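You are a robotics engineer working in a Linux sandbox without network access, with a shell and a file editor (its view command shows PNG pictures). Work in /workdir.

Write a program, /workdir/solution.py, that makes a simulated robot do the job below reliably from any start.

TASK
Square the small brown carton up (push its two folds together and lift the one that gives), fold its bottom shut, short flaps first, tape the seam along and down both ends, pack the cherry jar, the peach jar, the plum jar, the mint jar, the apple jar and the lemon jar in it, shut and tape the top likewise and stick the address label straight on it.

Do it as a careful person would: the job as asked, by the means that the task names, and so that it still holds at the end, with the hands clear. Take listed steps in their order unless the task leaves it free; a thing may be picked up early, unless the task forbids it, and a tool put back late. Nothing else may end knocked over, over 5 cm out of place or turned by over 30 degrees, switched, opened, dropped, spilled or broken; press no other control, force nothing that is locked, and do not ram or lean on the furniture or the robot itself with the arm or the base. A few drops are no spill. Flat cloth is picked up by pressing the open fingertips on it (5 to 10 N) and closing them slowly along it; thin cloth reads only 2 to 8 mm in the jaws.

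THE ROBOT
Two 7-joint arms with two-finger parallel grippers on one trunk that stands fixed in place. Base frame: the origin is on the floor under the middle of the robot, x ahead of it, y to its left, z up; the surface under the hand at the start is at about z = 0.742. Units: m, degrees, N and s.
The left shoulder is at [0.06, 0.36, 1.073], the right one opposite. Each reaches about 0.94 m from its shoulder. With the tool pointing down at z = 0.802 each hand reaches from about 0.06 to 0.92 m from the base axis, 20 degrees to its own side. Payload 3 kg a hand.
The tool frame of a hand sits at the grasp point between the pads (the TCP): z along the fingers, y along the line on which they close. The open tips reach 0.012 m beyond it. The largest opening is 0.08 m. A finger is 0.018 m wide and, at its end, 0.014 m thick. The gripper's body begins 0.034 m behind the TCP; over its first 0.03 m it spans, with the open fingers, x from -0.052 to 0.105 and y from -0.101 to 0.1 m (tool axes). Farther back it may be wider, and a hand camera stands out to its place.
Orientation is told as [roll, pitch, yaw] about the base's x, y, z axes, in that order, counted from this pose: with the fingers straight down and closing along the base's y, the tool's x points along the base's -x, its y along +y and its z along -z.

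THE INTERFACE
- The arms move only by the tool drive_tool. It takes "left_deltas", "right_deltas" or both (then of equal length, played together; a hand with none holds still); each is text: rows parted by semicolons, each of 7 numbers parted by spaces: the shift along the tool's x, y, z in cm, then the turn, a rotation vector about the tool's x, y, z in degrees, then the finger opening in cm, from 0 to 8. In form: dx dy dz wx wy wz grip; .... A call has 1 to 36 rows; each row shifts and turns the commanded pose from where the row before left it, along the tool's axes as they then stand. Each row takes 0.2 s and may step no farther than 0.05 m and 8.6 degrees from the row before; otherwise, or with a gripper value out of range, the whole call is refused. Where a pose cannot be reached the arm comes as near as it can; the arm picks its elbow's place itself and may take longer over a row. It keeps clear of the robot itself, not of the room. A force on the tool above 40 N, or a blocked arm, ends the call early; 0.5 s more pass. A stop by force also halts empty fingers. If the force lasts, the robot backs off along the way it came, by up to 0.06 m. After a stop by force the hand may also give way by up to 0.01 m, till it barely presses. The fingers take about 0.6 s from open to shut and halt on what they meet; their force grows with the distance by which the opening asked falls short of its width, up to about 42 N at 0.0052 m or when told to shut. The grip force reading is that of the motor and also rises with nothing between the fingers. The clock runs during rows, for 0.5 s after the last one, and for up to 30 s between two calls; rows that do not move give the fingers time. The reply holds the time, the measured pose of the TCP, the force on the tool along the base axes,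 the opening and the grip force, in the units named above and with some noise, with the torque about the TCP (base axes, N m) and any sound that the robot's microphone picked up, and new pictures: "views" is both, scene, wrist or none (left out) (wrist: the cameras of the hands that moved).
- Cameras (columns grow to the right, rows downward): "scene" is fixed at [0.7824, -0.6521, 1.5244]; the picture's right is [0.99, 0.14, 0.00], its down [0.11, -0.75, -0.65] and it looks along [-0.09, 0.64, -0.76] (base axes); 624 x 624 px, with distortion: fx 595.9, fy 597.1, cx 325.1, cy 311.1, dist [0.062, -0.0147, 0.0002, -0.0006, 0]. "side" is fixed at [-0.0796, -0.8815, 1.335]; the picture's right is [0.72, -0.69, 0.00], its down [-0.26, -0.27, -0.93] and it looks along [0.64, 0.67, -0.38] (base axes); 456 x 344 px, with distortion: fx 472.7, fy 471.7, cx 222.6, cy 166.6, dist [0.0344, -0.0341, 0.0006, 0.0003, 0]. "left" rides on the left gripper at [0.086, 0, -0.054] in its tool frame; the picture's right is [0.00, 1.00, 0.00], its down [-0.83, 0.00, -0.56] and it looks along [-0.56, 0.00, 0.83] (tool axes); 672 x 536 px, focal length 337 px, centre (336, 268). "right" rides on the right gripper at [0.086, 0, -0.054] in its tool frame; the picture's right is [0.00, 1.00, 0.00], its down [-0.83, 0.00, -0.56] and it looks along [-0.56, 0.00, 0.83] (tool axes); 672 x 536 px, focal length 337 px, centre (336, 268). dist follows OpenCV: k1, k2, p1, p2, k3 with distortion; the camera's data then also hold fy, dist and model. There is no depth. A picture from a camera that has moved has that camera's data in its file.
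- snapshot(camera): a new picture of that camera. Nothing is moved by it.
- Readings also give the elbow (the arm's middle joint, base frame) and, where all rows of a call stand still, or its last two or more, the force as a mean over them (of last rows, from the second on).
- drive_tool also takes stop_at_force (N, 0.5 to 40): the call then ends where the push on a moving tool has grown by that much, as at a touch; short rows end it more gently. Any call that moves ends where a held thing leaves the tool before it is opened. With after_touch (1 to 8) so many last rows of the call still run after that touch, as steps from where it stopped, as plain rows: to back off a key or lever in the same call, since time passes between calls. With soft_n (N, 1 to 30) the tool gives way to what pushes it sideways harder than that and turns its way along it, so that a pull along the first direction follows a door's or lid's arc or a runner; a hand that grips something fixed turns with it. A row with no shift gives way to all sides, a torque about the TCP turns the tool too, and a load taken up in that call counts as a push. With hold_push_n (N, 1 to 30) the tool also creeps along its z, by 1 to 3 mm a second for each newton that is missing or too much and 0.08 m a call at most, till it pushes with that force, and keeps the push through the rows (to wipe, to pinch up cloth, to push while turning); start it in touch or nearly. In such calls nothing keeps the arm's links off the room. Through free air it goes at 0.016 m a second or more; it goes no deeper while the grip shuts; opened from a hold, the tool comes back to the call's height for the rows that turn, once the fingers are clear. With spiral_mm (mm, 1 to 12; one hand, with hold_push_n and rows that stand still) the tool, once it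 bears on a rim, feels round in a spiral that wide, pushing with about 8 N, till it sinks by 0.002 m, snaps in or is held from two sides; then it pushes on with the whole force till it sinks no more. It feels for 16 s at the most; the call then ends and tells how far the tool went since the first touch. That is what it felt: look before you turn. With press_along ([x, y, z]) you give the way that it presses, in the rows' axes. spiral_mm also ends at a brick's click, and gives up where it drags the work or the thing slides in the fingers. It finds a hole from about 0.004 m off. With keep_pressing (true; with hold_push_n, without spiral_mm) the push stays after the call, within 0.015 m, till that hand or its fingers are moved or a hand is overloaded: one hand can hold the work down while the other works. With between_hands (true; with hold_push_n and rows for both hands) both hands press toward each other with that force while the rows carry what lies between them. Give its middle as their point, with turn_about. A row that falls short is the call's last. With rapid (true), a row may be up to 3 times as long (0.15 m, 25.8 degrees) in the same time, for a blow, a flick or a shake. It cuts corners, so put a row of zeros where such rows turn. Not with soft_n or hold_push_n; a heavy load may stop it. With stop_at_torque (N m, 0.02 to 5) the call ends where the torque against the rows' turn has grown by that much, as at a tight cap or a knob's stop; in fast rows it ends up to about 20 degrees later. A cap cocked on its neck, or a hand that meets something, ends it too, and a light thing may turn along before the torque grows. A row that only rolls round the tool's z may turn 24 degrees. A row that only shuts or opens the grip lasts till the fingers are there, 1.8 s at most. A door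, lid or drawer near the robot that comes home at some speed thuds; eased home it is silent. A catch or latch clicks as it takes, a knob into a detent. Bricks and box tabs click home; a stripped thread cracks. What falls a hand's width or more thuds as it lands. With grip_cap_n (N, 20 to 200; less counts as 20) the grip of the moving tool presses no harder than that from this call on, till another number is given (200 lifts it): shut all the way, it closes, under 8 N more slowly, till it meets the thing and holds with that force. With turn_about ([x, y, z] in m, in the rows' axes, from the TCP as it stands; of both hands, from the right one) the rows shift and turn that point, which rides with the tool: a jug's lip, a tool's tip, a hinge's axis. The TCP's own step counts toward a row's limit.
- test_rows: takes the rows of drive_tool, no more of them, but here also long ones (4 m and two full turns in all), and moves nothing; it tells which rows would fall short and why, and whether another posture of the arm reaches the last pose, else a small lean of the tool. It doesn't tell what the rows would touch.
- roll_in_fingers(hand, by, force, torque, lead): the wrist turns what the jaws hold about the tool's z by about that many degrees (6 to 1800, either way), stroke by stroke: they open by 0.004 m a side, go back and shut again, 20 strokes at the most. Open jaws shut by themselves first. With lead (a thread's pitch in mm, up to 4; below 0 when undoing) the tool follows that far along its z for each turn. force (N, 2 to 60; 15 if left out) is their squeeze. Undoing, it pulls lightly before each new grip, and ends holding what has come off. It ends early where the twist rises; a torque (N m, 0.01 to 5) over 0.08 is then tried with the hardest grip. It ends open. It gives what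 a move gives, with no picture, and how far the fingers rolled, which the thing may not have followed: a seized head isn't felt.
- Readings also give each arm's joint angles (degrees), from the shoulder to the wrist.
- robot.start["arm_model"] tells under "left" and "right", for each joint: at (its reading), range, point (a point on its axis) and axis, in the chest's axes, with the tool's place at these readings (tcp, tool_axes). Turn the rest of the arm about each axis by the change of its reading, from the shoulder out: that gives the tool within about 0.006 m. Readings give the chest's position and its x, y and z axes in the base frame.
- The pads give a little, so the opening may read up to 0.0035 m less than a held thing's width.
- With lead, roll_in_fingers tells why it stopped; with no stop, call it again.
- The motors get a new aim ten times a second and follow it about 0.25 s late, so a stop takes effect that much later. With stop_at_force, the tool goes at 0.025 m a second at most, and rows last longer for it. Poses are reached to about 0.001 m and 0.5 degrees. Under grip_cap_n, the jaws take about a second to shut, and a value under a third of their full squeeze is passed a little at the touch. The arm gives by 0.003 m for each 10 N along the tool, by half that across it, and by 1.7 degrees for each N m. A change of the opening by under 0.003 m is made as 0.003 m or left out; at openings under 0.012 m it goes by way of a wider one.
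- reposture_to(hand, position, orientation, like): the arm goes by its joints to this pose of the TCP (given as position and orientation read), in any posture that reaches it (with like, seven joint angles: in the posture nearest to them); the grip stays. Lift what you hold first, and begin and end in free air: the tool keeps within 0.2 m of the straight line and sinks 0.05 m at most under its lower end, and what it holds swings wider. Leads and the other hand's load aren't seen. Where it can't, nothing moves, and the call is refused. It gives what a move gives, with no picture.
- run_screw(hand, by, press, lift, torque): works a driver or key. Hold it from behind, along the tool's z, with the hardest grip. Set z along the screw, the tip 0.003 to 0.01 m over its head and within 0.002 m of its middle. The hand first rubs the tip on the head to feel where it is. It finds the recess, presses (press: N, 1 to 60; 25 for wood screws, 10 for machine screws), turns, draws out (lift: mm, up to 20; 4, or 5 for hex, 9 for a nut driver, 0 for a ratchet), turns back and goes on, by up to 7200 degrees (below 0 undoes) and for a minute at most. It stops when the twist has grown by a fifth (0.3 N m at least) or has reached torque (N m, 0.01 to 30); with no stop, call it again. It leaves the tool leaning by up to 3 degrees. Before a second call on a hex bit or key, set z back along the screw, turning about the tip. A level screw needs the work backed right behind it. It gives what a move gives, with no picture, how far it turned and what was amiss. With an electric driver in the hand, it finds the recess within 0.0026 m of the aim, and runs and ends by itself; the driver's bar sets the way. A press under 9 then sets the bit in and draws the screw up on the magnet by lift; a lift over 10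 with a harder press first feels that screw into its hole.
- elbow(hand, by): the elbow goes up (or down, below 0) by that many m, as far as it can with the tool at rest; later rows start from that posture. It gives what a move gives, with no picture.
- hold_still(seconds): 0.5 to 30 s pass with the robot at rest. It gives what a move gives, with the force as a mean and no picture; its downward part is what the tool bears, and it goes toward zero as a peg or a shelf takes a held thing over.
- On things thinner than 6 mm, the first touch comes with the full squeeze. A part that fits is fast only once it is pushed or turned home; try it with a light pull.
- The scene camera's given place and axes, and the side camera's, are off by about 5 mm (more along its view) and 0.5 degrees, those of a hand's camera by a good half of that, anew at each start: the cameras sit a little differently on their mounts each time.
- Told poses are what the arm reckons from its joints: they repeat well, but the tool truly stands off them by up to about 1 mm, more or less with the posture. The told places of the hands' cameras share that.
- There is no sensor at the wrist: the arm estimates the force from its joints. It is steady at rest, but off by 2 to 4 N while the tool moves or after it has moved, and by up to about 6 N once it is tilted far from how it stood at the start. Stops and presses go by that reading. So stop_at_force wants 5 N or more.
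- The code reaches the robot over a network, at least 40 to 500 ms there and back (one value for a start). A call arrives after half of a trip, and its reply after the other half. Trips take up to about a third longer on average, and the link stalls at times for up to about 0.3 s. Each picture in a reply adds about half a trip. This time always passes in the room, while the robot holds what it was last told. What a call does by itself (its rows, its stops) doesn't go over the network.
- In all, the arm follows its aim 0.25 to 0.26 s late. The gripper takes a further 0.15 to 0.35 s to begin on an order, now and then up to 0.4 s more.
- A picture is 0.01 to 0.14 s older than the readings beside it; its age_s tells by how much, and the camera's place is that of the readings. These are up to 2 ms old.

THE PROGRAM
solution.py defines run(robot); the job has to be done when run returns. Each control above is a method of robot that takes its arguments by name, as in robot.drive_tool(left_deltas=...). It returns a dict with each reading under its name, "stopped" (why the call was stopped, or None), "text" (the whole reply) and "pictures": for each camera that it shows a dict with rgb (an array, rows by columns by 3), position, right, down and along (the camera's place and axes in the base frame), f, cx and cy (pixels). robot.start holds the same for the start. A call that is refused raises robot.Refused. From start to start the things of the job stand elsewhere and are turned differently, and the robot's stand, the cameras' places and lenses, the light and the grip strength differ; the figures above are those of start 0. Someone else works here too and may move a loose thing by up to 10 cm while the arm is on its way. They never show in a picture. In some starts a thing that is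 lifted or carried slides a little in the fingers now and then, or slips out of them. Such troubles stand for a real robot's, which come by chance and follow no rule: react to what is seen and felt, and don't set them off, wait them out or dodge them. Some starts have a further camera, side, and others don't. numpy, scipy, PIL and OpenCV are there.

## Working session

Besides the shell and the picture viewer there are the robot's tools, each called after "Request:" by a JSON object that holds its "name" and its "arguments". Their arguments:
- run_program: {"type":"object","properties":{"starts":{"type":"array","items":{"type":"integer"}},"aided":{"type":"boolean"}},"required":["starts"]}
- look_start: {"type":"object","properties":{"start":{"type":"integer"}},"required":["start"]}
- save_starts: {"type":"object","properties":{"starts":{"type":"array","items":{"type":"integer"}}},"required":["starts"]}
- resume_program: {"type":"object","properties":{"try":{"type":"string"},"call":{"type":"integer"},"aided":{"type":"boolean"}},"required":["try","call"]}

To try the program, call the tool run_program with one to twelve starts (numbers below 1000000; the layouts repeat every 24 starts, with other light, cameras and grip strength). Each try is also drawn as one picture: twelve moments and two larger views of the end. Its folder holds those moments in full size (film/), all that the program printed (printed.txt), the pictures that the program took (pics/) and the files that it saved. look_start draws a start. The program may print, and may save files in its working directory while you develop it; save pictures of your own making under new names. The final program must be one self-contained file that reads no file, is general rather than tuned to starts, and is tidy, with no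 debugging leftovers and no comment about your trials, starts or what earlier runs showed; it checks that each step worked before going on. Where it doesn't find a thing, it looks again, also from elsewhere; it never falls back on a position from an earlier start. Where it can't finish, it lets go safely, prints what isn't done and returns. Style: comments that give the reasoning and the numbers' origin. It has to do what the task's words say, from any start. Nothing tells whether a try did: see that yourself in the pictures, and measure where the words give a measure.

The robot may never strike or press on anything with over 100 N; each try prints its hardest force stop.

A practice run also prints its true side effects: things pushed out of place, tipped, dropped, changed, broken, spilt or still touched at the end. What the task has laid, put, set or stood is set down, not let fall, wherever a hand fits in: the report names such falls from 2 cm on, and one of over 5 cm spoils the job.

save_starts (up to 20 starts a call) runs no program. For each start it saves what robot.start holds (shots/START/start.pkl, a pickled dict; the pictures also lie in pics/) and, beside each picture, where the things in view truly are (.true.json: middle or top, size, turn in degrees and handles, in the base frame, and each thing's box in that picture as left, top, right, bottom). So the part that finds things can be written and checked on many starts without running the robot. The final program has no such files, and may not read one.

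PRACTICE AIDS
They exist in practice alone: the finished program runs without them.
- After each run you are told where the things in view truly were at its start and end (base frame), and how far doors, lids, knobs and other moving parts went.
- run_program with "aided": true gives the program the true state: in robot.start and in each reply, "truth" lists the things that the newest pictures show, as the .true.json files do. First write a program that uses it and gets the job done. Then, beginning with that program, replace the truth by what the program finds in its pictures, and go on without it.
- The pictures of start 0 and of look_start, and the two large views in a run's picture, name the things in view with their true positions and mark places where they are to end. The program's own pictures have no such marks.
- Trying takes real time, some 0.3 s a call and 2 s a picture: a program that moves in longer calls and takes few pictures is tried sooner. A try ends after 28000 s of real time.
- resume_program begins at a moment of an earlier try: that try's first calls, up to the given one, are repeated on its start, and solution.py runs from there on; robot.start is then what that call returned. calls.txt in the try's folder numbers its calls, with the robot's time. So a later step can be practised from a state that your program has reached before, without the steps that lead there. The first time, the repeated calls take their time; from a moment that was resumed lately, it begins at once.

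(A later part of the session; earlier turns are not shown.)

Request:
{"name": "run_program", "arguments": {"starts": [156,164,165,166,167,168,169,170,171,172,173,174], "aided": true}}

```text
start 156: the program ran to its end; ended at 1013 s after 576 calls; force stops 0; side effects: none; picture: runs/103_start156/film.png
truly, at the start (base frame, m): small brown carton middle [0.716, 0.153, 0.744], turned -108.0 degrees; cherry jar middle [0.606, 0.359, 0.77], turned 115.0 degrees; small brown carton inside top [0.678, 0.165, 0.82], turned -108.0 degrees; peach jar middle [0.714, 0.365, 0.77], turned -82.0 degrees; plum jar middle [0.813, 0.378, 0.77], turned 78.0 degrees; mint jar middle [0.613, -0.116, 0.77], turned 126.0 degrees; apple jar middle [0.906, -0.151, 0.77], turned 88.0 degrees; lemon jar middle [0.654, -0.233, 0.77], turned -142.0 degrees; address label middle [0.741, -0.209, 0.817], turned -93.0 degrees; small brown carton left bottom flap middle [0.649, 0.206, 0.75], turned to 0.0 degrees (shut 90.0, open 0.0); small brown carton right wall middle [0.66, -0.019, 0.746], turned to 2.0 degrees (shut 90.0, open 0.0); small brown carton right bottom flap middle [0.584, 0.006, 0.746], turned to -0.0 degrees (shut 90.0, open 0.0); label feeder middle [0.767, -0.211, 0.779], turned -93.0 degrees; small brown carton front bottom flap middle [0.636, 0.178, 0.744], turned to 0.0 degrees (shut 90.0, open 0.0); small brown carton back wall middle [0.67, 0.01, 0.753], turned to 178.0 degrees (shut 90.0, open 0.0); small brown carton back bottom flap middle [0.59, 0.036, 0.753], turned to 0.0 degrees (shut 90.0, open 0.0)
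truly, at the end (base frame, m): small brown carton middle [0.638, 0.003, 0.789], turned -160.0 degrees; cherry jar middle [0.62, 0.05, 0.773], turned 107.0 degrees; peach jar middle [0.601, 0.102, 0.773], turned 151.0 degrees; plum jar middle [0.639, 0.14, 0.777], turned 68.0 degrees; apple jar middle [0.579, 0.013, 0.777], turned 166.0 degrees; lemon jar middle [0.557, 0.074, 0.777], turned 45.0 degrees; address label middle [0.624, 0.044, 0.837], turned -70.0 degrees; label feeder middle [0.767, -0.211, 0.779], turned -93.0 degrees; small brown carton back wall middle [0.585, 0.147, 0.789], turned to 90.6 degrees (shut 90.0, open 0.0); small brown carton back top flap middle [0.598, 0.111, 0.835], turned to 90.2 degrees (shut 90.0, open 0.0); small brown carton front top flap middle [0.625, 0.039, 0.835], turned to 90.2 degrees (shut 90.0, open 0.0); small brown carton right top flap middle [0.547, 0.052, 0.831], turned to 89.9 degrees (shut 90.0, open 0.0); red tape gun middle [0.803, 0.524, 0.771], turned 14.0 degrees; small brown carton right wall middle [0.511, 0.039, 0.789], turned to 89.4 degrees (shut 90.0, open 0.0)
truly, parts that move: small brown carton left bottom flap turns from 90 (shut) to 0 (open) degrees: 0 at the start, 0 to 108.9 on the way, 89.7 at the end; small brown carton right wall turns from 90 (shut) to 0 (open) degrees: 2 at the start, 2 to 135 on the way, 89.4 at the end; small brown carton right bottom flap turns from 90 (shut) to 0 (open) degrees: -0 at the start, -0 to 109.3 on the way, 89.7 at the end; small brown carton front bottom flap turns from 90 (shut) to 0 (open) degrees: 0 at the start, -148.5 to 90.3 on the way, 90 at the end; small brown carton back wall turns from 90 (shut) to 0 (open) degrees: 178 at the start, 45 to 178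 on the way, 90.6 at the end; small brown carton back bottom flap turns from 90 (shut) to 0 (open) degrees: 0 at the start, -149.9 to 90.3 on the way, 90 at the end; small brown carton left wall turns from 90 (shut) to 0 (open) degrees: 2 at the start, 2 to 135 on the way, 89.4 at the end; small brown carton right top flap turns from 90 (shut) to 0 (open) degrees: -0 at the start, -0 to 102.2 on the way, 89.9 at the end

start 164: the program ran to its end; ended at 889 s after 488 calls; force stops 0; side effects: none; picture: runs/103_start164/film.png
truly, at the start (base frame, m): cherry jar middle [0.628, 0.261, 0.77], turned 161.0 degrees; small brown carton inside top [0.679, 0.086, 0.82], turned -97.0 degrees; peach jar middle [0.729, 0.295, 0.77], turned -90.0 degrees; plum jar middle [0.823, 0.292, 0.77], turned -84.0 degrees; mint jar middle [0.674, -0.364, 0.77], turned 160.0 degrees; apple jar middle [0.633, -0.207, 0.77], turned 70.0 degrees; lemon jar middle [0.755, -0.215, 0.77], turned -62.0 degrees; address label middle [0.757, -0.335, 0.817], turned -90.0 degrees; small brown carton left bottom flap middle [0.643, 0.121, 0.75], turned to 0.0 degrees (shut 90.0, open 0.0); small brown carton right bottom flap middle [0.618, -0.088, 0.746], turned to -0.0 degrees (shut 90.0, open 0.0); small brown carton front bottom flap middle [0.636, 0.091, 0.744], turned to 0.0 degrees (shut 90.0, open 0.0); small brown carton back bottom flap middle [0.618, -0.058, 0.753], turned to 0.0 degrees (shut 90.0, open 0.0); small brown carton left wall middle [0.722, 0.111, 0.75], turned to 2.0 degrees (shut 90.0, open 0.0); small brown carton right wall middle [0.697, -0.098, 0.746], turned to 2.0 degrees (shut 90.0, open 0.0); small brown carton back wall middle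 [0.701, -0.068, 0.753], turned to 178.0 degrees (shut 90.0, open 0.0); label feeder middle [0.783, -0.335, 0.779], turned -90.0 degrees
truly, at the end (base frame, m): small brown carton middle [0.641, -0.045, 0.789], turned -159.0 degrees; small brown carton inside top [0.614, 0.027, 0.75], turned -159.0 degrees; peach jar middle [0.604, 0.051, 0.773], turned -151.0 degrees; plum jar middle [0.642, 0.091, 0.777], turned -59.0 degrees; mint jar middle [0.666, 0.03, 0.777], turned -179.0 degrees; apple jar middle [0.587, -0.037, 0.777], turned -131.0 degrees; lemon jar middle [0.562, 0.024, 0.777], turned 89.0 degrees; address label middle [0.757, -0.335, 0.817], turned -90.0 degrees; label feeder middle [0.783, -0.335, 0.779], turned -90.0 degrees; small brown carton front top flap middle [0.628, -0.009, 0.835], turned to 90.2 degrees (shut 90.0, open 0.0); small brown carton back top flap middle [0.599, 0.063, 0.835], turned to 90.2 degrees (shut 90.0, open 0.0); small brown carton back wall middle [0.585, 0.098, 0.789], turned to 90.8 degrees (shut 90.0, open 0.0); small brown carton front bottom flap middle [0.628, -0.009, 0.744], turned to 90.0 degrees (shut 90.0, open 0.0); small brown carton left top flap middle [0.678, 0.05, 0.831], turned to 89.9 degrees (shut 90.0, open 0.0); red tape gun middle [0.784, 0.439, 0.771], turned -4.0 degrees; small brown carton left wall middle [0.713, 0.064, 0.789], turned to 89.2 degrees (shut 90.0, open 0.0)
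truly, parts that move: small brown carton left bottom flap turns from 90 (shut) to 0 (open) degrees: 0 at the start, 0 to 109.5 on the way, 89.7 at the end; small brown carton right bottom flap turns from 90 (shut) to 0 (open) degrees: -0 at the start, -0 to 108.7 on the way, 89.7 at the end; small brown carton front bottom flap turns from 90 (shut) to 0 (open) degrees: 0 at the start, -147.4 to 90.3 on the way, 90 at the end; small brown carton back bottom flap turns from 90 (shut) to 0 (open) degrees: 0 at the start, -150.8 to 90.3 on the way, 90 at the end; small brown carton left wall turns from 90 (shut) to 0 (open) degrees: 2 at the start, 2 to 135 on the way, 89.2 at the end; small brown carton right wall turns from 90 (shut) to 0 (open) degrees: 2 at the start, 2 to 135 on the way, 89.2 at the end; small brown carton back wall turns from 90 (shut) to 0 (open) degrees: 178 at the start, 45 to 178 on the way, 90.8 at the end; small brown carton left top flap turns from 90 (shut) to 0 (open) degrees: 0 at the start, -1.1 to 101.7 on the way, 89.9 at the end

start 165: the program ran to its end; ended at 1078 s after 540 calls; force stops 0; side effects: none; picture: runs/103_start165/film.png
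truly, at the start (base frame, m): small brown carton middle [0.71, 0.195, 0.744], turned -90.0 degrees; cherry jar middle [0.625, 0.345, 0.77], turned -127.0 degrees; small brown carton inside top [0.67, 0.195, 0.82], turned -90.0 degrees; peach jar middle [0.727, 0.365, 0.77], turned -98.0 degrees; plum jar middle [0.809, 0.365, 0.77], turned -91.0 degrees; mint jar middle [0.622, -0.149, 0.77], turned 130.0 degrees; apple jar middle [0.613, -0.232, 0.77], turned 102.0 degrees; lemon jar middle [0.731, -0.11, 0.77], turned 94.0 degrees; address label middle [0.76, -0.245, 0.817], turned -90.0 degrees; small brown carton left bottom flap middle [0.63, 0.225, 0.75], turned to 0.0 degrees (shut 90.0, open 0.0); small brown carton front bottom flap middle [0.626, 0.195, 0.744], turned to 0.0 degrees (shut 90.0, open 0.0); small brown carton left wall middle [0.71, 0.225, 0.75], turned to 2.0 degrees (shut 90.0, open 0.0); label feeder middle [0.786, -0.245, 0.779], turned -90.0 degrees; small brown carton left top flap middle [0.79, 0.225, 0.75], turned to 0.0 degrees (shut 90.0, open 0.0); small brown carton right bottom flap middle [0.63, 0.015, 0.746], turned to -0.0 degrees (shut 90.0, open 0.0); red tape gun middle [0.759, 0.499, 0.771], turned 10.0 degrees
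truly, at the end (base frame, m): small brown carton middle [0.641, -0.038, 0.789], turned -159.0 degrees; small brown carton inside top [0.614, 0.034, 0.75], turned -159.0 degrees; peach jar middle [0.603, 0.056, 0.773], turned -135.0 degrees; plum jar middle [0.641, 0.095, 0.777], turned -73.0 degrees; mint jar middle [0.667, 0.035, 0.777], turned 56.0 degrees; apple jar middle [0.584, -0.032, 0.777], turned -103.0 degrees; lemon jar middle [0.561, 0.028, 0.777], turned -3.0 degrees; address label middle [0.627, 0.001, 0.837], turned -69.0 degrees; label feeder middle [0.786, -0.245, 0.779], turned -90.0 degrees; small brown carton back wall middle [0.587, 0.106, 0.789], turned to 90.1 degrees (shut 90.0, open 0.0); small brown carton back top flap middle [0.6, 0.07, 0.835], turned to 90.2 degrees (shut 90.0, open 0.0); red tape gun middle [0.78, 0.499, 0.771], turned 9.0 degrees; small brown carton right top flap middle [0.55, 0.009, 0.831], turned to 89.9 degrees (shut 90.0, open 0.0); small brown carton front top flap middle [0.628, -0.002, 0.835], turned to 90.2 degrees (shut 90.0, open 0.0); small brown carton right wall middle [0.514, -0.004, 0.789], turned to 89.9 degrees (shut 90.0, open 0.0)
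truly, parts that move: small brown carton left bottom flap turns from 90 (shut) to 0 (open) degrees: 0 at the start, 0 to 109.4 on the way, 89.7 at the end; small brown carton front bottom flap turns from 90 (shut) to 0 (open) degrees: 0 at the start, -146.9 to 90.3 on the way, 90 at the end; small brown carton left wall turns from 90 (shut) to 0 (open) degrees: 2 at the start, 2 to 135 on the way, 89.9 at the end; small brown carton left top flap turns from 90 (shut) to 0 (open) degrees: 0 at the start, -1.2 to 104.4 on the way, 89.9 at the end; small brown carton right bottom flap turns from 90 (shut) to 0 (open) degrees: -0 at the start, -0 to 109.7 on the way, 89.7 at the end; small brown carton right wall turns from 90 (shut) to 0 (open) degrees: 2 at the start, 2 to 135 on the way, 89.9 at the end; small brown carton right top flap turns from 90 (shut) to 0 (open) degrees: -0 at the start, -0 to 104.1 on the way, 89.9 at the end; small brown carton back wall turns from 90 (shut) to 0 (open) degrees: 178 at the start, 45 to 178 on the way, 90.1 at the end

start 166: the program ran to its end; ended at 182 s after 117 calls; force stops 0; side effects: none; picture: runs/103_start166/film.png
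truly, at the start (base frame, m): small brown carton middle [0.717, 0.096, 0.744], turned -91.0 degrees; cherry jar middle [0.606, 0.252, 0.77], turned -53.0 degrees; small brown carton inside top [0.677, 0.097, 0.82], turned -91.0 degrees; peach jar middle [0.68, 0.242, 0.77], turned -95.0 degrees; plum jar middle [0.764, 0.249, 0.77], turned 76.0 degrees; mint jar middle [0.665, -0.329, 0.77], turned -163.0 degrees; apple jar middle [0.703, -0.209, 0.77], turned -83.0 degrees; lemon jar middle [0.633, -0.226, 0.77], turned -171.0 degrees; address label middle [0.841, -0.287, 0.817], turned -96.0 degrees; small brown carton left bottom flap middle [0.638, 0.128, 0.75], turned to 0.0 degrees (shut 90.0, open 0.0); small brown carton left wall middle [0.718, 0.126, 0.75], turned to 2.0 degrees (shut 90.0, open 0.0); small brown carton front bottom flap middle [0.633, 0.098, 0.744], turned to 0.0 degrees (shut 90.0, open 0.0); small brown carton right bottom flap middle [0.634, -0.082, 0.746], turned to -0.0 degrees (shut 90.0, open 0.0); small brown carton back bottom flap middle [0.63, -0.052, 0.753], turned to 0.0 degrees (shut 90.0, open 0.0); small brown carton left top flap middle [0.798, 0.125, 0.75], turned to 0.0 degrees (shut 90.0, open 0.0); red tape gun middle [0.762, 0.412, 0.771], turned -12.0 degrees
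truly, at the end (base frame, m): small brown carton middle [0.717, 0.096, 0.744], turned -91.0 degrees; cherry jar middle [0.591, 0.303, 0.77], turned -48.0 degrees; small brown carton inside top [0.677, 0.097, 0.82], turned -91.0 degrees; peach jar middle [0.592, 0.374, 0.77], turned -45.0 degrees; plum jar middle [0.591, 0.484, 0.77], turned 143.0 degrees; mint jar middle [0.665, -0.329, 0.77], turned -163.0 degrees; apple jar middle [0.591, -0.286, 0.77], turned -89.0 degrees; lemon jar middle [0.633, -0.226, 0.77], turned -171.0 degrees; address label middle [0.841, -0.287, 0.817], turned -96.0 degrees; label feeder middle [0.867, -0.289, 0.779], turned -96.0 degrees; small brown carton right top flap middle [0.793, -0.085, 0.746], turned to -0.0 degrees (shut 90.0, open 0.0); small brown carton right wall middle [0.714, -0.084, 0.746], turned to 2.0 degrees (shut 90.0, open 0.0); small brown carton back top flap middle [0.798, -0.055, 0.753], turned to 0.0 degrees (shut 90.0, open 0.0); small brown carton back wall middle [0.714, -0.054, 0.753], turned to 178.0 degrees (shut 90.0, open 0.0); small brown carton right bottom flap middle [0.634, -0.082, 0.746], turned to -0.0 degrees (shut 90.0, open 0.0); small brown carton back bottom flap middle [0.63, -0.052, 0.753], turned to 0.0 degrees (shut 90.0, open 0.0)
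truly, parts that move: small brown carton left bottom flap turns from 90 (shut) to 0 (open) degrees: 0 at the start, 0 to 0 on the way, 0 at the end; small brown carton left wall turns from 90 (shut) to 0 (open) degrees: 2 at the start, 2 to 2 on the way, 2 at the end; small brown carton front bottom flap turns from 90 (shut) to 0 (open) degrees: 0 at the start, 0 to 0 on the way, 0 at the end; small brown carton right bottom flap turns from 90 (shut) to 0 (open) degrees: -0 at the start, -0 to -0 on the way, -0 at the end; small brown carton back bottom flap turns from 90 (shut) to 0 (open) degrees: 0 at the start, 0 to 0 on the way, 0 at the end; small brown carton left top flap turns from 90 (shut) to 0 (open) degrees: 0 at the start, 0 to 0 on the way, 0 at the end; small brown carton right wall turns from 90 (shut) to 0 (open) degrees: 2 at the start, 2 to 2 on the way, 2 at the end; small brown carton back wall turns from 90 (shut) to 0 (open) degrees: 178 at the start, 178 to 178 on the way, 178 at the end

start 167: the program ran to its end; ended at 995 s after 530 calls; force stops 0; side effects: none; picture: runs/103_start167/film.png
truly, at the start (base frame, m): small brown carton middle [0.71, 0.095, 0.744], turned -90.0 degrees; cherry jar middle [0.607, 0.237, 0.77], turned -176.0 degrees; small brown carton inside top [0.67, 0.095, 0.82], turned -90.0 degrees; peach jar middle [0.727, 0.265, 0.77], turned -98.0 degrees; plum jar middle [0.809, 0.265, 0.77], turned -91.0 degrees; mint jar middle [0.635, -0.288, 0.77], turned -60.0 degrees; apple jar middle [0.727, -0.23, 0.77], turned -77.0 degrees; lemon jar middle [0.809, -0.23, 0.77], turned -100.0 degrees; address label middle [0.76, -0.345, 0.817], turned -90.0 degrees; small brown carton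 left bottom flap middle [0.63, 0.125, 0.75], turned to 0.0 degrees (shut 90.0, open 0.0); small brown carton right bottom flap middle [0.63, -0.085, 0.746], turned to -0.0 degrees (shut 90.0, open 0.0); small brown carton back bottom flap middle [0.626, -0.055, 0.753], turned to 0.0 degrees (shut 90.0, open 0.0); small brown carton front bottom flap middle [0.626, 0.095, 0.744], turned to 0.0 degrees (shut 90.0, open 0.0); small brown carton left wall middle [0.71, 0.125, 0.75], turned to 2.0 degrees (shut 90.0, open 0.0); small brown carton right wall middle [0.71, -0.086, 0.746], turned to 2.0 degrees (shut 90.0, open 0.0); small brown carton back wall middle [0.71, -0.055, 0.753], turned to 178.0 degrees (shut 90.0, open 0.0)
truly, at the end (base frame, m): small brown carton middle [0.648, -0.047, 0.789], turned -159.0 degrees; small brown carton inside top [0.62, 0.025, 0.75], turned -159.0 degrees; peach jar middle [0.607, 0.051, 0.773], turned -118.0 degrees; plum jar middle [0.643, 0.089, 0.777], turned -57.0 degrees; mint jar middle [0.67, 0.03, 0.777], turned -39.0 degrees; apple jar middle [0.59, -0.037, 0.777], turned 123.0 degrees; lemon jar middle [0.567, 0.024, 0.777], turned 46.0 degrees; address label middle [0.634, -0.009, 0.837], turned -69.0 degrees; small brown carton back top flap middle [0.607, 0.061, 0.835], turned to 90.2 degrees (shut 90.0, open 0.0); small brown carton back wall middle [0.593, 0.097, 0.789], turned to 89.8 degrees (shut 90.0, open 0.0); label feeder middle [0.786, -0.345, 0.779], turned -90.0 degrees; red tape gun middle [0.764, 0.398, 0.771], turned 9.0 degrees; small brown carton left top flap middle [0.684, 0.05, 0.831], turned to 89.9 degrees (shut 90.0, open 0.0); small brown carton right top flap middle [0.556, 0.0, 0.831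], turned to 89.9 degrees (shut 90.0, open 0.0); small brown carton front top flap middle [0.634, -0.011, 0.835], turned to 90.2 degrees (shut 90.0, open 0.0); small brown carton right wall middle [0.52, -0.013, 0.789], turned to 90.2 degrees (shut 90.0, open 0.0)
truly, parts that move: small brown carton left bottom flap turns from 90 (shut) to 0 (open) degrees: 0 at the start, 0 to 109.7 on the way, 89.7 at the end; small brown carton right bottom flap turns from 90 (shut) to 0 (open) degrees: -0 at the start, -0 to 109.3 on the way, 89.7 at the end; small brown carton back bottom flap turns from 90 (shut) to 0 (open) degrees: 0 at the start, -148.4 to 90.3 on the way, 90 at the end; small brown carton front bottom flap turns from 90 (shut) to 0 (open) degrees: 0 at the start, -149.4 to 90.3 on the way, 90 at the end; small brown carton left wall turns from 90 (shut) to 0 (open) degrees: 2 at the start, 2 to 135 on the way, 90.2 at the end; small brown carton right wall turns from 90 (shut) to 0 (open) degrees: 2 at the start, 2 to 135 on the way, 90.2 at the end; small brown carton back wall turns from 90 (shut) to 0 (open) degrees: 178 at the start, 45 to 178 on the way, 89.8 at the end; small brown carton left top flap turns from 90 (shut) to 0 (open) degrees: 0 at the start, -0.7 to 102.9 on the way, 89.9 at the end

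start 168: the program ran to its end; ended at 1197 s after 581 calls; force stops 0; side effects: none; picture: runs/103_start168/film.png
truly, at the start (base frame, m): small brown carton middle [0.71, 0.045, 0.744], turned -90.0 degrees; cherry jar middle [0.645, 0.215, 0.77], turned -105.0 degrees; small brown carton inside top [0.67, 0.045, 0.82], turned -90.0 degrees; peach jar middle [0.736, 0.18, 0.77], turned -87.0 degrees; plum jar middle [0.809, 0.215, 0.77], turned -91.0 degrees; mint jar middle [0.636, -0.4, 0.77], turned -87.0 degrees; apple jar middle [0.667, -0.257, 0.77], turned -166.0 degrees; lemon jar middle [0.897, -0.303, 0.77], turned -11.0 degrees; address label middle [0.76, -0.395, 0.817], turned -90.0 degrees; small brown carton left bottom flap middle [0.63, 0.075, 0.75], turned to 0.0 degrees (shut 90.0, open 0.0); small brown carton front bottom flap middle [0.626, 0.045, 0.744], turned to 0.0 degrees (shut 90.0, open 0.0); small brown carton left wall middle [0.71, 0.075, 0.75], turned to 2.0 degrees (shut 90.0, open 0.0); small brown carton right bottom flap middle [0.63, -0.135, 0.746], turned to -0.0 degrees (shut 90.0, open 0.0); label feeder middle [0.786, -0.395, 0.779], turned -90.0 degrees; small brown carton back bottom flap middle [0.626, -0.105, 0.753], turned to 0.0 degrees (shut 90.0, open 0.0); small brown carton right wall middle [0.71, -0.136, 0.746], turned to 2.0 degrees (shut 90.0, open 0.0)
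truly, at the end (base frame, m): small brown carton middle [0.635, -0.044, 0.789], turned -160.0 degrees; cherry jar middle [0.618, 0.003, 0.773], turned -84.0 degrees; small brown carton inside top [0.609, 0.028, 0.75], turned -160.0 degrees; peach jar middle [0.6, 0.053, 0.773], turned -110.0 degrees; plum jar middle [0.637, 0.093, 0.777], turned 27.0 degrees; mint jar middle [0.659, 0.032, 0.777], turned -63.0 degrees; apple jar middle [0.583, -0.033, 0.777], turned 7.0 degrees; lemon jar middle [0.561, 0.029, 0.777], turned -84.0 degrees; address label middle [0.623, -0.002, 0.837], turned -70.0 degrees; small brown carton back top flap middle [0.594, 0.064, 0.835], turned to 90.1 degrees (shut 90.0, open 0.0); small brown carton back wall middle [0.581, 0.1, 0.789], turned to 90.4 degrees (shut 90.0, open 0.0); small brown carton left top flap middle [0.673, 0.051, 0.831], turned to 89.8 degrees (shut 90.0, open 0.0); small brown carton right top flap middle [0.544, 0.005, 0.831], turned to 89.8 degrees (shut 90.0, open 0.0); label feeder middle [0.786, -0.395, 0.779], turned -90.0 degrees; red tape gun middle [0.77, 0.345, 0.771], turned 9.0 degrees; small brown carton front top flap middle [0.622, -0.008, 0.835], turned to 90.1 degrees (shut 90.0, open 0.0)
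truly, parts that move: small brown carton left bottom flap turns from 90 (shut) to 0 (open) degrees: 0 at the start, 0 to 108.3 on the way, 89.7 at the end; small brown carton front bottom flap turns from 90 (shut) to 0 (open) degrees: 0 at the start, -148 to 90.3 on the way, 90 at the end; small brown carton left wall turns from 90 (shut) to 0 (open) degrees: 2 at the start, 2 to 135 on the way, 89.6 at the end; small brown carton right bottom flap turns from 90 (shut) to 0 (open) degrees: -0 at the start, -0 to 107.9 on the way, 89.7 at the end; small brown carton back bottom flap turns from 90 (shut) to 0 (open) degrees: 0 at the start, -149.7 to 90.3 on the way, 90 at the end; small brown carton right wall turns from 90 (shut) to 0 (open) degrees: 2 at the start, 2 to 135 on the way, 89.6 at the end; small brown carton left top flap turns from 90 (shut) to 0 (open) degrees: 0 at the start, -1.3 to 102.6 on the way, 89.8 at the end; small brown carton back wall turns from 90 (shut) to 0 (open) degrees: 178 at the start, 45 to 178 on the way, 90.4 at the end

start 169: the program ran to its end; ended at 936 s after 527 calls; force stops 0; side effects: none; picture: runs/103_start169/film.png
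truly, at the start (base frame, m): small brown carton middle [0.642, 0.169, 0.744], turned -77.0 degrees; cherry jar middle [0.625, 0.363, 0.77], turned -122.0 degrees; small brown carton inside top [0.603, 0.16, 0.82], turned -77.0 degrees; peach jar middle [0.72, 0.382, 0.77], turned -5.0 degrees; plum jar middle [0.796, 0.363, 0.77], turned 80.0 degrees; mint jar middle [0.663, -0.207, 0.77], turned -48.0 degrees; apple jar middle [0.765, -0.108, 0.77], turned 106.0 degrees; lemon jar middle [0.9, -0.147, 0.77], turned 32.0 degrees; address label middle [0.76, -0.245, 0.817], turned -90.0 degrees; small brown carton left bottom flap middle [0.557, 0.18, 0.75], turned to 0.0 degrees (shut 90.0, open 0.0); small brown carton front bottom flap middle [0.56, 0.15, 0.744], turned to 0.0 degrees (shut 90.0, open 0.0); small brown carton left wall middle [0.635, 0.199, 0.75], turned to 2.0 degrees (shut 90.0, open 0.0); small brown carton right bottom flap middle [0.606, -0.024, 0.746], turned to -0.0 degrees (shut 90.0, open 0.0); small brown carton back bottom flap middle [0.595, 0.004, 0.753], turned to 0.0 degrees (shut 90.0, open 0.0); small brown carton right wall middle [0.683, -0.006, 0.746], turned to 2.0 degrees (shut 90.0, open 0.0); small brown carton back wall middle [0.676, 0.023, 0.753], turned to 178.0 degrees (shut 90.0, open 0.0)
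truly, at the end (base frame, m): small brown carton middle [0.634, -0.034, 0.789], turned -160.0 degrees; cherry jar middle [0.618, 0.011, 0.773], turned 178.0 degrees; small brown carton inside top [0.607, 0.038, 0.75], turned -160.0 degrees; peach jar middle [0.599, 0.063, 0.773], turned -14.0 degrees; plum jar middle [0.637, 0.099, 0.777], turned 99.0 degrees; mint jar middle [0.66, 0.039, 0.777], turned -170.0 degrees; apple jar middle [0.58, -0.027, 0.777], turned -145.0 degrees; lemon jar middle [0.559, 0.035, 0.777], turned -52.0 degrees; address label middle [0.619, 0.006, 0.837], turned -70.0 degrees; label feeder middle [0.786, -0.245, 0.779], turned -90.0 degrees; small brown carton back wall middle [0.58, 0.11, 0.789], turned to 90.6 degrees (shut 90.0, open 0.0); small brown carton back top flap middle [0.593, 0.074, 0.835], turned to 90.2 degrees (shut 90.0, open 0.0); small brown carton front top flap middle [0.621, 0.002, 0.835], turned to 90.2 degrees (shut 90.0, open 0.0); small brown carton right top flap middle [0.542, 0.014, 0.831], turned to 89.9 degrees (shut 90.0, open 0.0); red tape gun middle [0.809, 0.511, 0.771], turned 7.0 degrees; small brown carton left top flap middle [0.671, 0.061, 0.831], turned to 89.9 degrees (shut 90.0, open 0.0)
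truly, parts that move: small brown carton left bottom flap turns from 90 (shut) to 0 (open) degrees: 0 at the start, 0 to 109.7 on the way, 89.7 at the end; small brown carton front bottom flap turns from 90 (shut) to 0 (open) degrees: 0 at the start, -147.3 to 90.3 on the way, 90 at the end; small brown carton left wall turns from 90 (shut) to 0 (open) degrees: 2 at the start, 2 to 135 on the way, 89.4 at the end; small brown carton right bottom flap turns from 90 (shut) to 0 (open) degrees: -0 at the start, -0 to 109.4 on the way, 89.7 at the end; small brown carton back bottom flap turns from 90 (shut) to 0 (open) degrees: 0 at the start, -150.9 to 90.3 on the way, 90 at the end; small brown carton right wall turns from 90 (shut) to 0 (open) degrees: 2 at the start, 2 to 135 on the way, 89.4 at the end; small brown carton back wall turns from 90 (shut) to 0 (open) degrees: 178 at the start, 45 to 178 on the way, 90.6 at the end; small brown carton left top flap turns from 90 (shut) to 0 (open) degrees: 0 at the start, -1 to 103.4 on the way, 89.9 at the end

start 170: the program ran to its end; ended at 951 s after 506 calls; force stops 0; side effects: none; picture: runs/103_start170/film.png
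truly, at the start (base frame, m): small brown carton middle [0.644, 0.107, 0.744], turned -89.0 degrees; cherry jar middle [0.597, 0.315, 0.77], turned 15.0 degrees; small brown carton inside top [0.604, 0.107, 0.82], turned -89.0 degrees; peach jar middle [0.686, 0.281, 0.77], turned -89.0 degrees; plum jar middle [0.786, 0.284, 0.77], turned -80.0 degrees; mint jar middle [0.66, -0.287, 0.77], turned -102.0 degrees; apple jar middle [0.563, -0.226, 0.77], turned 66.0 degrees; lemon jar middle [0.804, -0.218, 0.77], turned -120.0 degrees; address label middle [0.769, -0.336, 0.817], turned -98.0 degrees; small brown carton right bottom flap middle [0.567, -0.074, 0.746], turned to -0.0 degrees (shut 90.0, open 0.0); small brown carton back bottom flap middle [0.563, -0.044, 0.753], turned to 0.0 degrees (shut 90.0, open 0.0); small brown carton right wall middle [0.647, -0.073, 0.746], turned to 2.0 degrees (shut 90.0, open 0.0); small brown carton back wall middle [0.646, -0.043, 0.753], turned to 178.0 degrees (shut 90.0, open 0.0); small brown carton right top flap middle [0.727, -0.071, 0.746], turned to -0.0 degrees (shut 90.0, open 0.0); label feeder middle [0.795, -0.34, 0.779], turned -98.0 degrees; small brown carton left bottom flap middle [0.563, 0.136, 0.75], turned to 0.0 degrees (shut 90.0, open 0.0)
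truly, at the end (base frame, m): small brown carton middle [0.621, -0.042, 0.789], turned -159.0 degrees; small brown carton inside top [0.593, 0.03, 0.75], turned -159.0 degrees; peach jar middle [0.579, 0.055, 0.773], turned -73.0 degrees; plum jar middle [0.618, 0.094, 0.777], turned -49.0 degrees; mint jar middle [0.642, 0.033, 0.777], turned -89.0 degrees; apple jar middle [0.563, -0.034, 0.777], turned -130.0 degrees; lemon jar middle [0.539, 0.026, 0.777], turned 47.0 degrees; address label middle [0.606, -0.002, 0.837], turned -69.0 degrees; small brown carton back top flap middle [0.578, 0.065, 0.835], turned to 90.2 degrees (shut 90.0, open 0.0); small brown carton back wall middle [0.565, 0.101, 0.789], turned to 90.7 degrees (shut 90.0, open 0.0); label feeder middle [0.795, -0.34, 0.779], turned -98.0 degrees; small brown carton left top flap middle [0.657, 0.054, 0.831], turned to 89.9 degrees (shut 90.0, open 0.0); small brown carton front top flap middle [0.607, -0.006, 0.835], turned to 90.2 degrees (shut 90.0, open 0.0); small brown carton right top flap middle [0.528, 0.005, 0.831], turned to 89.9 degrees (shut 90.0, open 0.0); red tape gun middle [0.811, 0.436, 0.771], turned 1.0 degrees; small brown carton left wall middle [0.692, 0.068, 0.789], turned to 89.3 degrees (shut 90.0, open 0.0)
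truly, parts that move: small brown carton right bottom flap turns from 90 (shut) to 0 (open) degrees: -0 at the start, -0 to 109.2 on the way, 89.7 at the end; small brown carton back bottom flap turns from 90 (shut) to 0 (open) degrees: 0 at the start, -148.9 to 90.3 on the way, 90 at the end; small brown carton right wall turns from 90 (shut) to 0 (open) degrees: 2 at the start, 2 to 135 on the way, 89.3 at the end; small brown carton back wall turns from 90 (shut) to 0 (open) degrees: 178 at the start, 45 to 178 on the way, 90.7 at the end; small brown carton right top flap turns from 90 (shut) to 0 (open) degrees: -0 at the start, -0 to 104.2 on the way, 89.9 at the end; small brown carton left bottom flap turns from 90 (shut) to 0 (open) degrees: 0 at the start, 0 to 109.3 on the way, 89.7 at the end; small brown carton left top flap turns from 90 (shut) to 0 (open) degrees: 0 at the start, -1.1 to 102.5 on the way, 89.9 at the end; small brown carton left wall turns from 90 (shut) to 0 (open) degrees: 2 at the start, 2 to 135 on the way, 89.3 at the end

start 171: the program ran to its end; ended at 1032 s after 544 calls; force stops 0; side effects: none; picture: runs/103_start171/film.png
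truly, at the start (base frame, m): small brown carton middle [0.699, 0.082, 0.744], turned -97.0 degrees; cherry jar middle [0.6, 0.291, 0.77], turned -119.0 degrees; small brown carton inside top [0.659, 0.087, 0.82], turned -97.0 degrees; peach jar middle [0.722, 0.243, 0.77], turned -94.0 degrees; plum jar middle [0.849, 0.288, 0.77], turned -115.0 degrees; mint jar middle [0.641, -0.232, 0.77], turned 66.0 degrees; apple jar middle [0.932, -0.306, 0.77], turned -37.0 degrees; lemon jar middle [0.775, -0.238, 0.77], turned 177.0 degrees; address label middle [0.731, -0.343, 0.817], turned -95.0 degrees; small brown carton left bottom flap middle [0.623, 0.122, 0.75], turned to 0.0 degrees (shut 90.0, open 0.0); small brown carton right bottom flap middle [0.596, -0.086, 0.746], turned to -0.0 degrees (shut 90.0, open 0.0); small brown carton back bottom flap middle [0.596, -0.056, 0.753], turned to 0.0 degrees (shut 90.0, open 0.0); small brown carton left wall middle [0.703, 0.112, 0.75], turned to 2.0 degrees (shut 90.0, open 0.0); small brown carton front bottom flap middle [0.616, 0.093, 0.744], turned to 0.0 degrees (shut 90.0, open 0.0); small brown carton right wall middle [0.676, -0.097, 0.746], turned to 2.0 degrees (shut 90.0, open 0.0); small brown carton back wall middle [0.679, -0.067, 0.753], turned to 178.0 degrees (shut 90.0, open 0.0)
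truly, at the end (base frame, m): small brown carton middle [0.643, -0.044, 0.789], turned -160.0 degrees; cherry jar middle [0.625, 0.004, 0.773], turned -103.0 degrees; small brown carton inside top [0.616, 0.028, 0.75], turned -160.0 degrees; peach jar middle [0.605, 0.054, 0.773], turned -75.0 degrees; plum jar middle [0.643, 0.093, 0.777], turned -86.0 degrees; mint jar middle [0.667, 0.031, 0.777], turned 59.0 degrees; apple jar middle [0.587, -0.036, 0.777], turned -75.0 degrees; lemon jar middle [0.566, 0.026, 0.777], turned -45.0 degrees; address label middle [0.628, -0.005, 0.837], turned -70.0 degrees; label feeder middle [0.757, -0.346, 0.779], turned -95.0 degrees; small brown carton back top flap middle [0.602, 0.064, 0.835], turned to 90.2 degrees (shut 90.0, open 0.0); small brown carton back wall middle [0.589, 0.1, 0.789], turned to 90.7 degrees (shut 90.0, open 0.0); small brown carton left top flap middle [0.68, 0.051, 0.831], turned to 89.9 degrees (shut 90.0, open 0.0); small brown carton right top flap middle [0.551, 0.005, 0.831], turned to 89.9 degrees (shut 90.0, open 0.0); small brown carton front top flap middle [0.63, -0.008, 0.835], turned to 90.2 degrees (shut 90.0, open 0.0); small brown carton right wall middle [0.515, -0.008, 0.789], turned to 89.3 degrees (shut 90.0, open 0.0)
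truly, parts that move: small brown carton left bottom flap turns from 90 (shut) to 0 (open) degrees: 0 at the start, 0 to 109.2 on the way, 89.7 at the end; small brown carton right bottom flap turns from 90 (shut) to 0 (open) degrees: -0 at the start, -0 to 110.3 on the way, 89.7 at the end; small brown carton back bottom flap turns from 90 (shut) to 0 (open) degrees: 0 at the start, -149.1 to 90.3 on the way, 90 at the end; small brown carton left wall turns from 90 (shut) to 0 (open) degrees: 2 at the start, 2 to 135 on the way, 89.3 at the end; small brown carton front bottom flap turns from 90 (shut) to 0 (open) degrees: 0 at the start, -149.4 to 90.3 on the way, 90 at the end; small brown carton right wall turns from 90 (shut) to 0 (open) degrees: 2 at the start, 2 to 135 on the way, 89.3 at the end; small brown carton back wall turns from 90 (shut) to 0 (open) degrees: 178 at the start, 45 to 178 on the way, 90.7 at the end; small brown carton left top flap turns from 90 (shut) to 0 (open) degrees: 0 at the start, -1 to 103.6 on the way, 89.9 at the end

start 172: the program ran to its end; ended at 1033 s after 547 calls; force stops 0; side effects: none; picture: runs/103_start172/film.png
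truly, at the start (base frame, m): small brown carton middle [0.721, 0.116, 0.744], turned -90.0 degrees; cherry jar middle [0.621, 0.316, 0.77], turned 120.0 degrees; small brown carton inside top [0.682, 0.116, 0.82], turned -90.0 degrees; peach jar middle [0.725, 0.323, 0.77], turned -114.0 degrees; plum jar middle [0.802, 0.329, 0.77], turned -101.0 degrees; mint jar middle [0.759, -0.179, 0.77], turned -51.0 degrees; apple jar middle [0.653, -0.294, 0.77], turned 51.0 degrees; lemon jar middle [0.601, -0.168, 0.77], turned -74.0 degrees; address label middle [0.873, -0.241, 0.817], turned -92.0 degrees; small brown carton left bottom flap middle [0.641, 0.146, 0.75], turned to 0.0 degrees (shut 90.0, open 0.0); small brown carton front bottom flap middle [0.637, 0.116, 0.744], turned to 0.0 degrees (shut 90.0, open 0.0); small brown carton left wall middle [0.721, 0.146, 0.75], turned to 2.0 degrees (shut 90.0, open 0.0); small brown carton right bottom flap middle [0.643, -0.064, 0.746], turned to -0.0 degrees (shut 90.0, open 0.0); small brown carton back bottom flap middle [0.639, -0.034, 0.753], turned to 0.0 degrees (shut 90.0, open 0.0); small brown carton left top flap middle [0.801, 0.147, 0.75], turned to 0.0 degrees (shut 90.0, open 0.0); small brown carton right wall middle [0.723, -0.064, 0.746], turned to 2.0 degrees (shut 90.0, open 0.0)
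truly, at the end (base frame, m): small brown carton middle [0.635, -0.047, 0.789], turned -161.0 degrees; cherry jar middle [0.618, 0.002, 0.773], turned 131.0 degrees; small brown carton inside top [0.61, 0.026, 0.75], turned -161.0 degrees; peach jar middle [0.601, 0.053, 0.773], turned -141.0 degrees; mint jar middle [0.661, 0.029, 0.777], turned -38.0 degrees; apple jar middle [0.579, -0.037, 0.777], turned -118.0 degrees; lemon jar middle [0.558, 0.025, 0.777], turned 83.0 degrees; address label middle [0.62, -0.008, 0.837], turned -71.0 degrees; small brown carton back wall middle [0.583, 0.098, 0.789], turned to 90.5 degrees (shut 90.0, open 0.0); small brown carton back top flap middle [0.596, 0.062, 0.835], turned to 90.2 degrees (shut 90.0, open 0.0); small brown carton front top flap middle [0.622, -0.011, 0.835], turned to 90.2 degrees (shut 90.0, open 0.0); small brown carton right top flap middle [0.544, 0.003, 0.831], turned to 89.9 degrees (shut 90.0, open 0.0); red tape gun middle [0.822, 0.457, 0.771], turned -11.0 degrees; small brown carton right wall middle [0.508, -0.009, 0.789], turned to 89.5 degrees (shut 90.0, open 0.0)
truly, parts that move: small brown carton left bottom flap turns from 90 (shut) to 0 (open) degrees: 0 at the start, 0 to 109.7 on the way, 89.7 at the end; small brown carton front bottom flap turns from 90 (shut) to 0 (open) degrees: 0 at the start, -147.3 to 90.3 on the way, 90 at the end; small brown carton left wall turns from 90 (shut) to 0 (open) degrees: 2 at the start, 2 to 135 on the way, 89.5 at the end; small brown carton right bottom flap turns from 90 (shut) to 0 (open) degrees: -0 at the start, -0 to 108.8 on the way, 89.7 at the end; small brown carton back bottom flap turns from 90 (shut) to 0 (open) degrees: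 0 at the start, -150.4 to 90.3 on the way, 90 at the end; small brown carton left top flap turns from 90 (shut) to 0 (open) degrees: 0 at the start, -1.3 to 103.6 on the way, 89.9 at the end; small brown carton right wall turns from 90 (shut) to 0 (open) degrees: 2 at the start, 2 to 135 on the way, 89.5 at the end; small brown carton back wall turns from 90 (shut) to 0 (open) degrees: 178 at the start, 45 to 178 on the way, 90.5 at the end

start 173: the program ran to its end; ended at 992 s after 574 calls; force stops 0; side effects: none; picture: runs/103_start173/film.png
truly, at the start (base frame, m): small brown carton middle [0.67, 0.028, 0.744], turned -77.0 degrees; cherry jar middle [0.715, 0.182, 0.77], turned 10.0 degrees; small brown carton inside top [0.632, 0.019, 0.82], turned -77.0 degrees; peach jar middle [0.63, 0.229, 0.77], turned 66.0 degrees; plum jar middle [0.86, 0.209, 0.77], turned -73.0 degrees; mint jar middle [0.627, -0.344, 0.77], turned -48.0 degrees; apple jar middle [0.711, -0.26, 0.77], turned -56.0 degrees; lemon jar middle [0.79, -0.292, 0.77], turned -173.0 degrees; address label middle [0.783, -0.394, 0.817], turned -91.0 degrees; small brown carton left wall middle [0.664, 0.057, 0.75], turned to 2.0 degrees (shut 90.0, open 0.0); small brown carton left bottom flap middle [0.586, 0.04, 0.75], turned to 0.0 degrees (shut 90.0, open 0.0); small brown carton left top flap middle [0.742, 0.074, 0.75], turned to 0.0 degrees (shut 90.0, open 0.0); small brown carton front bottom flap middle [0.588, 0.009, 0.744], turned to 0.0 degrees (shut 90.0, open 0.0); small brown carton back bottom flap middle [0.621, -0.137, 0.753], turned to 0.0 degrees (shut 90.0, open 0.0); small brown carton right bottom flap middle [0.631, -0.166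, 0.746], turned to -0.0 degrees (shut 90.0, open 0.0); small brown carton front top flap middle [0.752, 0.046, 0.744], turned to 0.0 degrees (shut 90.0, open 0.0)
truly, at the end (base frame, m): small brown carton middle [0.642, -0.044, 0.789], turned -159.0 degrees; cherry jar middle [0.621, 0.004, 0.773], turned -3.0 degrees; small brown carton inside top [0.615, 0.027, 0.75], turned -159.0 degrees; peach jar middle [0.602, 0.055, 0.773], turned 50.0 degrees; plum jar middle [0.641, 0.093, 0.777], turned -80.0 degrees; mint jar middle [0.664, 0.033, 0.777], turned -29.0 degrees; apple jar middle [0.585, -0.034, 0.777], turned 145.0 degrees; lemon jar middle [0.562, 0.026, 0.777], turned -45.0 degrees; address label middle [0.627, -0.006, 0.837], turned -69.0 degrees; small brown carton back top flap middle [0.599, 0.063, 0.835], turned to 90.2 degrees (shut 90.0, open 0.0); small brown carton back wall middle [0.586, 0.099, 0.789], turned to 90.7 degrees (shut 90.0, open 0.0); small brown carton left top flap middle [0.678, 0.051, 0.831], turned to 89.9 degrees (shut 90.0, open 0.0); small brown carton right top flap middle [0.549, 0.003, 0.831], turned to 89.9 degrees (shut 90.0, open 0.0); label feeder middle [0.809, -0.394, 0.779], turned -91.0 degrees; small brown carton front top flap middle [0.628, -0.009, 0.835], turned to 90.2 degrees (shut 90.0, open 0.0); small brown carton left wall middle [0.714, 0.065, 0.789], turned to 89.3 degrees (shut 90.0, open 0.0)
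truly, parts that move: small brown carton left wall turns from 90 (shut) to 0 (open) degrees: 2 at the start, 2 to 135 on the way, 89.3 at the end; small brown carton left bottom flap turns from 90 (shut) to 0 (open) degrees: 0 at the start, 0 to 109.9 on the way, 89.7 at the end; small brown carton left top flap turns from 90 (shut) to 0 (open) degrees: 0 at the start, -1 to 102.2 on the way, 89.9 at the end; small brown carton front bottom flap turns from 90 (shut) to 0 (open) degrees: 0 at the start, -149.3 to 90.3 on the way, 90 at the end; small brown carton back bottom flap turns from 90 (shut) to 0 (open) degrees: 0 at the start, -148.5 to 90.3 on the way, 90 at the end; small brown carton right bottom flap turns from 90 (shut) to 0 (open) degrees: -0 at the start, -0 to 108.8 on the way, 89.7 at the end; small brown carton front top flap turns from 90 (shut) to 0 (open) degrees: 0 at the start, -148.2 to 90.3 on the way, 90.2 at the end; small brown carton right wall turns from 90 (shut) to 0 (open) degrees: 2 at the start, 2 to 135 on the way, 89.3 at the end

start 174: the program ran to its end; ended at 979 s after 539 calls; force stops 0; side effects: none; picture: runs/103_start174/film.png
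truly, at the start (base frame, m): small brown carton middle [0.641, 0.176, 0.744], turned -75.0 degrees; cherry jar middle [0.636, 0.385, 0.77], turned -150.0 degrees; small brown carton inside top [0.603, 0.166, 0.82], turned -75.0 degrees; peach jar middle [0.712, 0.369, 0.77], turned 165.0 degrees; plum jar middle [0.844, 0.391, 0.77], turned -76.0 degrees; mint jar middle [0.88, -0.159, 0.77], turned 85.0 degrees; apple jar middle [0.773, -0.122, 0.77], turned -103.0 degrees; lemon jar middle [0.632, -0.213, 0.77], turned -64.0 degrees; address label middle [0.737, -0.235, 0.817], turned -83.0 degrees; small brown carton left wall middle [0.633, 0.205, 0.75], turned to 2.0 degrees (shut 90.0, open 0.0); small brown carton left bottom flap middle [0.556, 0.185, 0.75], turned to 0.0 degrees (shut 90.0, open 0.0); small brown carton left top flap middle [0.71, 0.226, 0.75], turned to 0.0 degrees (shut 90.0, open 0.0); small brown carton front bottom flap middle [0.56, 0.155, 0.744], turned to 0.0 degrees (shut 90.0, open 0.0); small brown carton front top flap middle [0.722, 0.198, 0.744], turned to 0.0 degrees (shut 90.0, open 0.0); red tape gun middle [0.77, 0.548, 0.771], turned 9.0 degrees; small brown carton back wall middle [0.679, 0.031, 0.753], turned to 178.0 degrees (shut 90.0, open 0.0)
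truly, at the end (base frame, m): small brown carton middle [0.641, -0.024, 0.789], turned -160.0 degrees; cherry jar middle [0.623, 0.022, 0.773], turned -170.0 degrees; small brown carton inside top [0.615, 0.048, 0.75], turned -160.0 degrees; peach jar middle [0.606, 0.073, 0.773], turned 138.0 degrees; plum jar middle [0.643, 0.115, 0.777], turned -59.0 degrees; mint jar middle [0.665, 0.052, 0.777], turned -97.0 degrees; apple jar middle [0.584, -0.015, 0.777], turned 8.0 degrees; lemon jar middle [0.56, 0.045, 0.777], turned 159.0 degrees; address label middle [0.625, 0.016, 0.837], turned -70.0 degrees; label feeder middle [0.762, -0.232, 0.779], turned -83.0 degrees; small brown carton back wall middle [0.586, 0.12, 0.789], turned to 90.9 degrees (shut 90.0, open 0.0); small brown carton back top flap middle [0.6, 0.084, 0.835], turned to 90.2 degrees (shut 90.0, open 0.0); red tape gun middle [0.772, 0.547, 0.771], turned 8.0 degrees; small brown carton front top flap middle [0.628, 0.012, 0.835], turned to 90.2 degrees (shut 90.0, open 0.0); small brown carton right top flap middle [0.549, 0.025, 0.831], turned to 89.9 degrees (shut 90.0, open 0.0); small brown carton right wall middle [0.513, 0.012, 0.789], turned to 89.1 degrees (shut 90.0, open 0.0)
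truly, parts that move: small brown carton left wall turns from 90 (shut) to 0 (open) degrees: 2 at the start, 2 to 135 on the way, 89.1 at the end; small brown carton left bottom flap turns from 90 (shut) to 0 (open) degrees: 0 at the start, 0 to 109.1 on the way, 89.7 at the end; small brown carton left top flap turns from 90 (shut) to 0 (open) degrees: 0 at the start, -1 to 104 on the way, 89.9 at the end; small brown carton front bottom flap turns from 90 (shut) to 0 (open) degrees: 0 at the start, -148.1 to 90.3 on the way, 90 at the end; small brown carton front top flap turns from 90 (shut) to 0 (open) degrees: 0 at the start, -147.9 to 90.3 on the way, 90.2 at the end; small brown carton back wall turns from 90 (shut) to 0 (open) degrees: 178 at the start, 45 to 178 on the way, 90.9 at the end; small brown carton right wall turns from 90 (shut) to 0 (open) degrees: 2 at the start, 2 to 135 on the way, 89.1 at the end; small brown carton right bottom flap turns from 90 (shut) to 0 (open) degrees: -0 at the start, -0 to 109.3 on the way, 89.7 at the end
```

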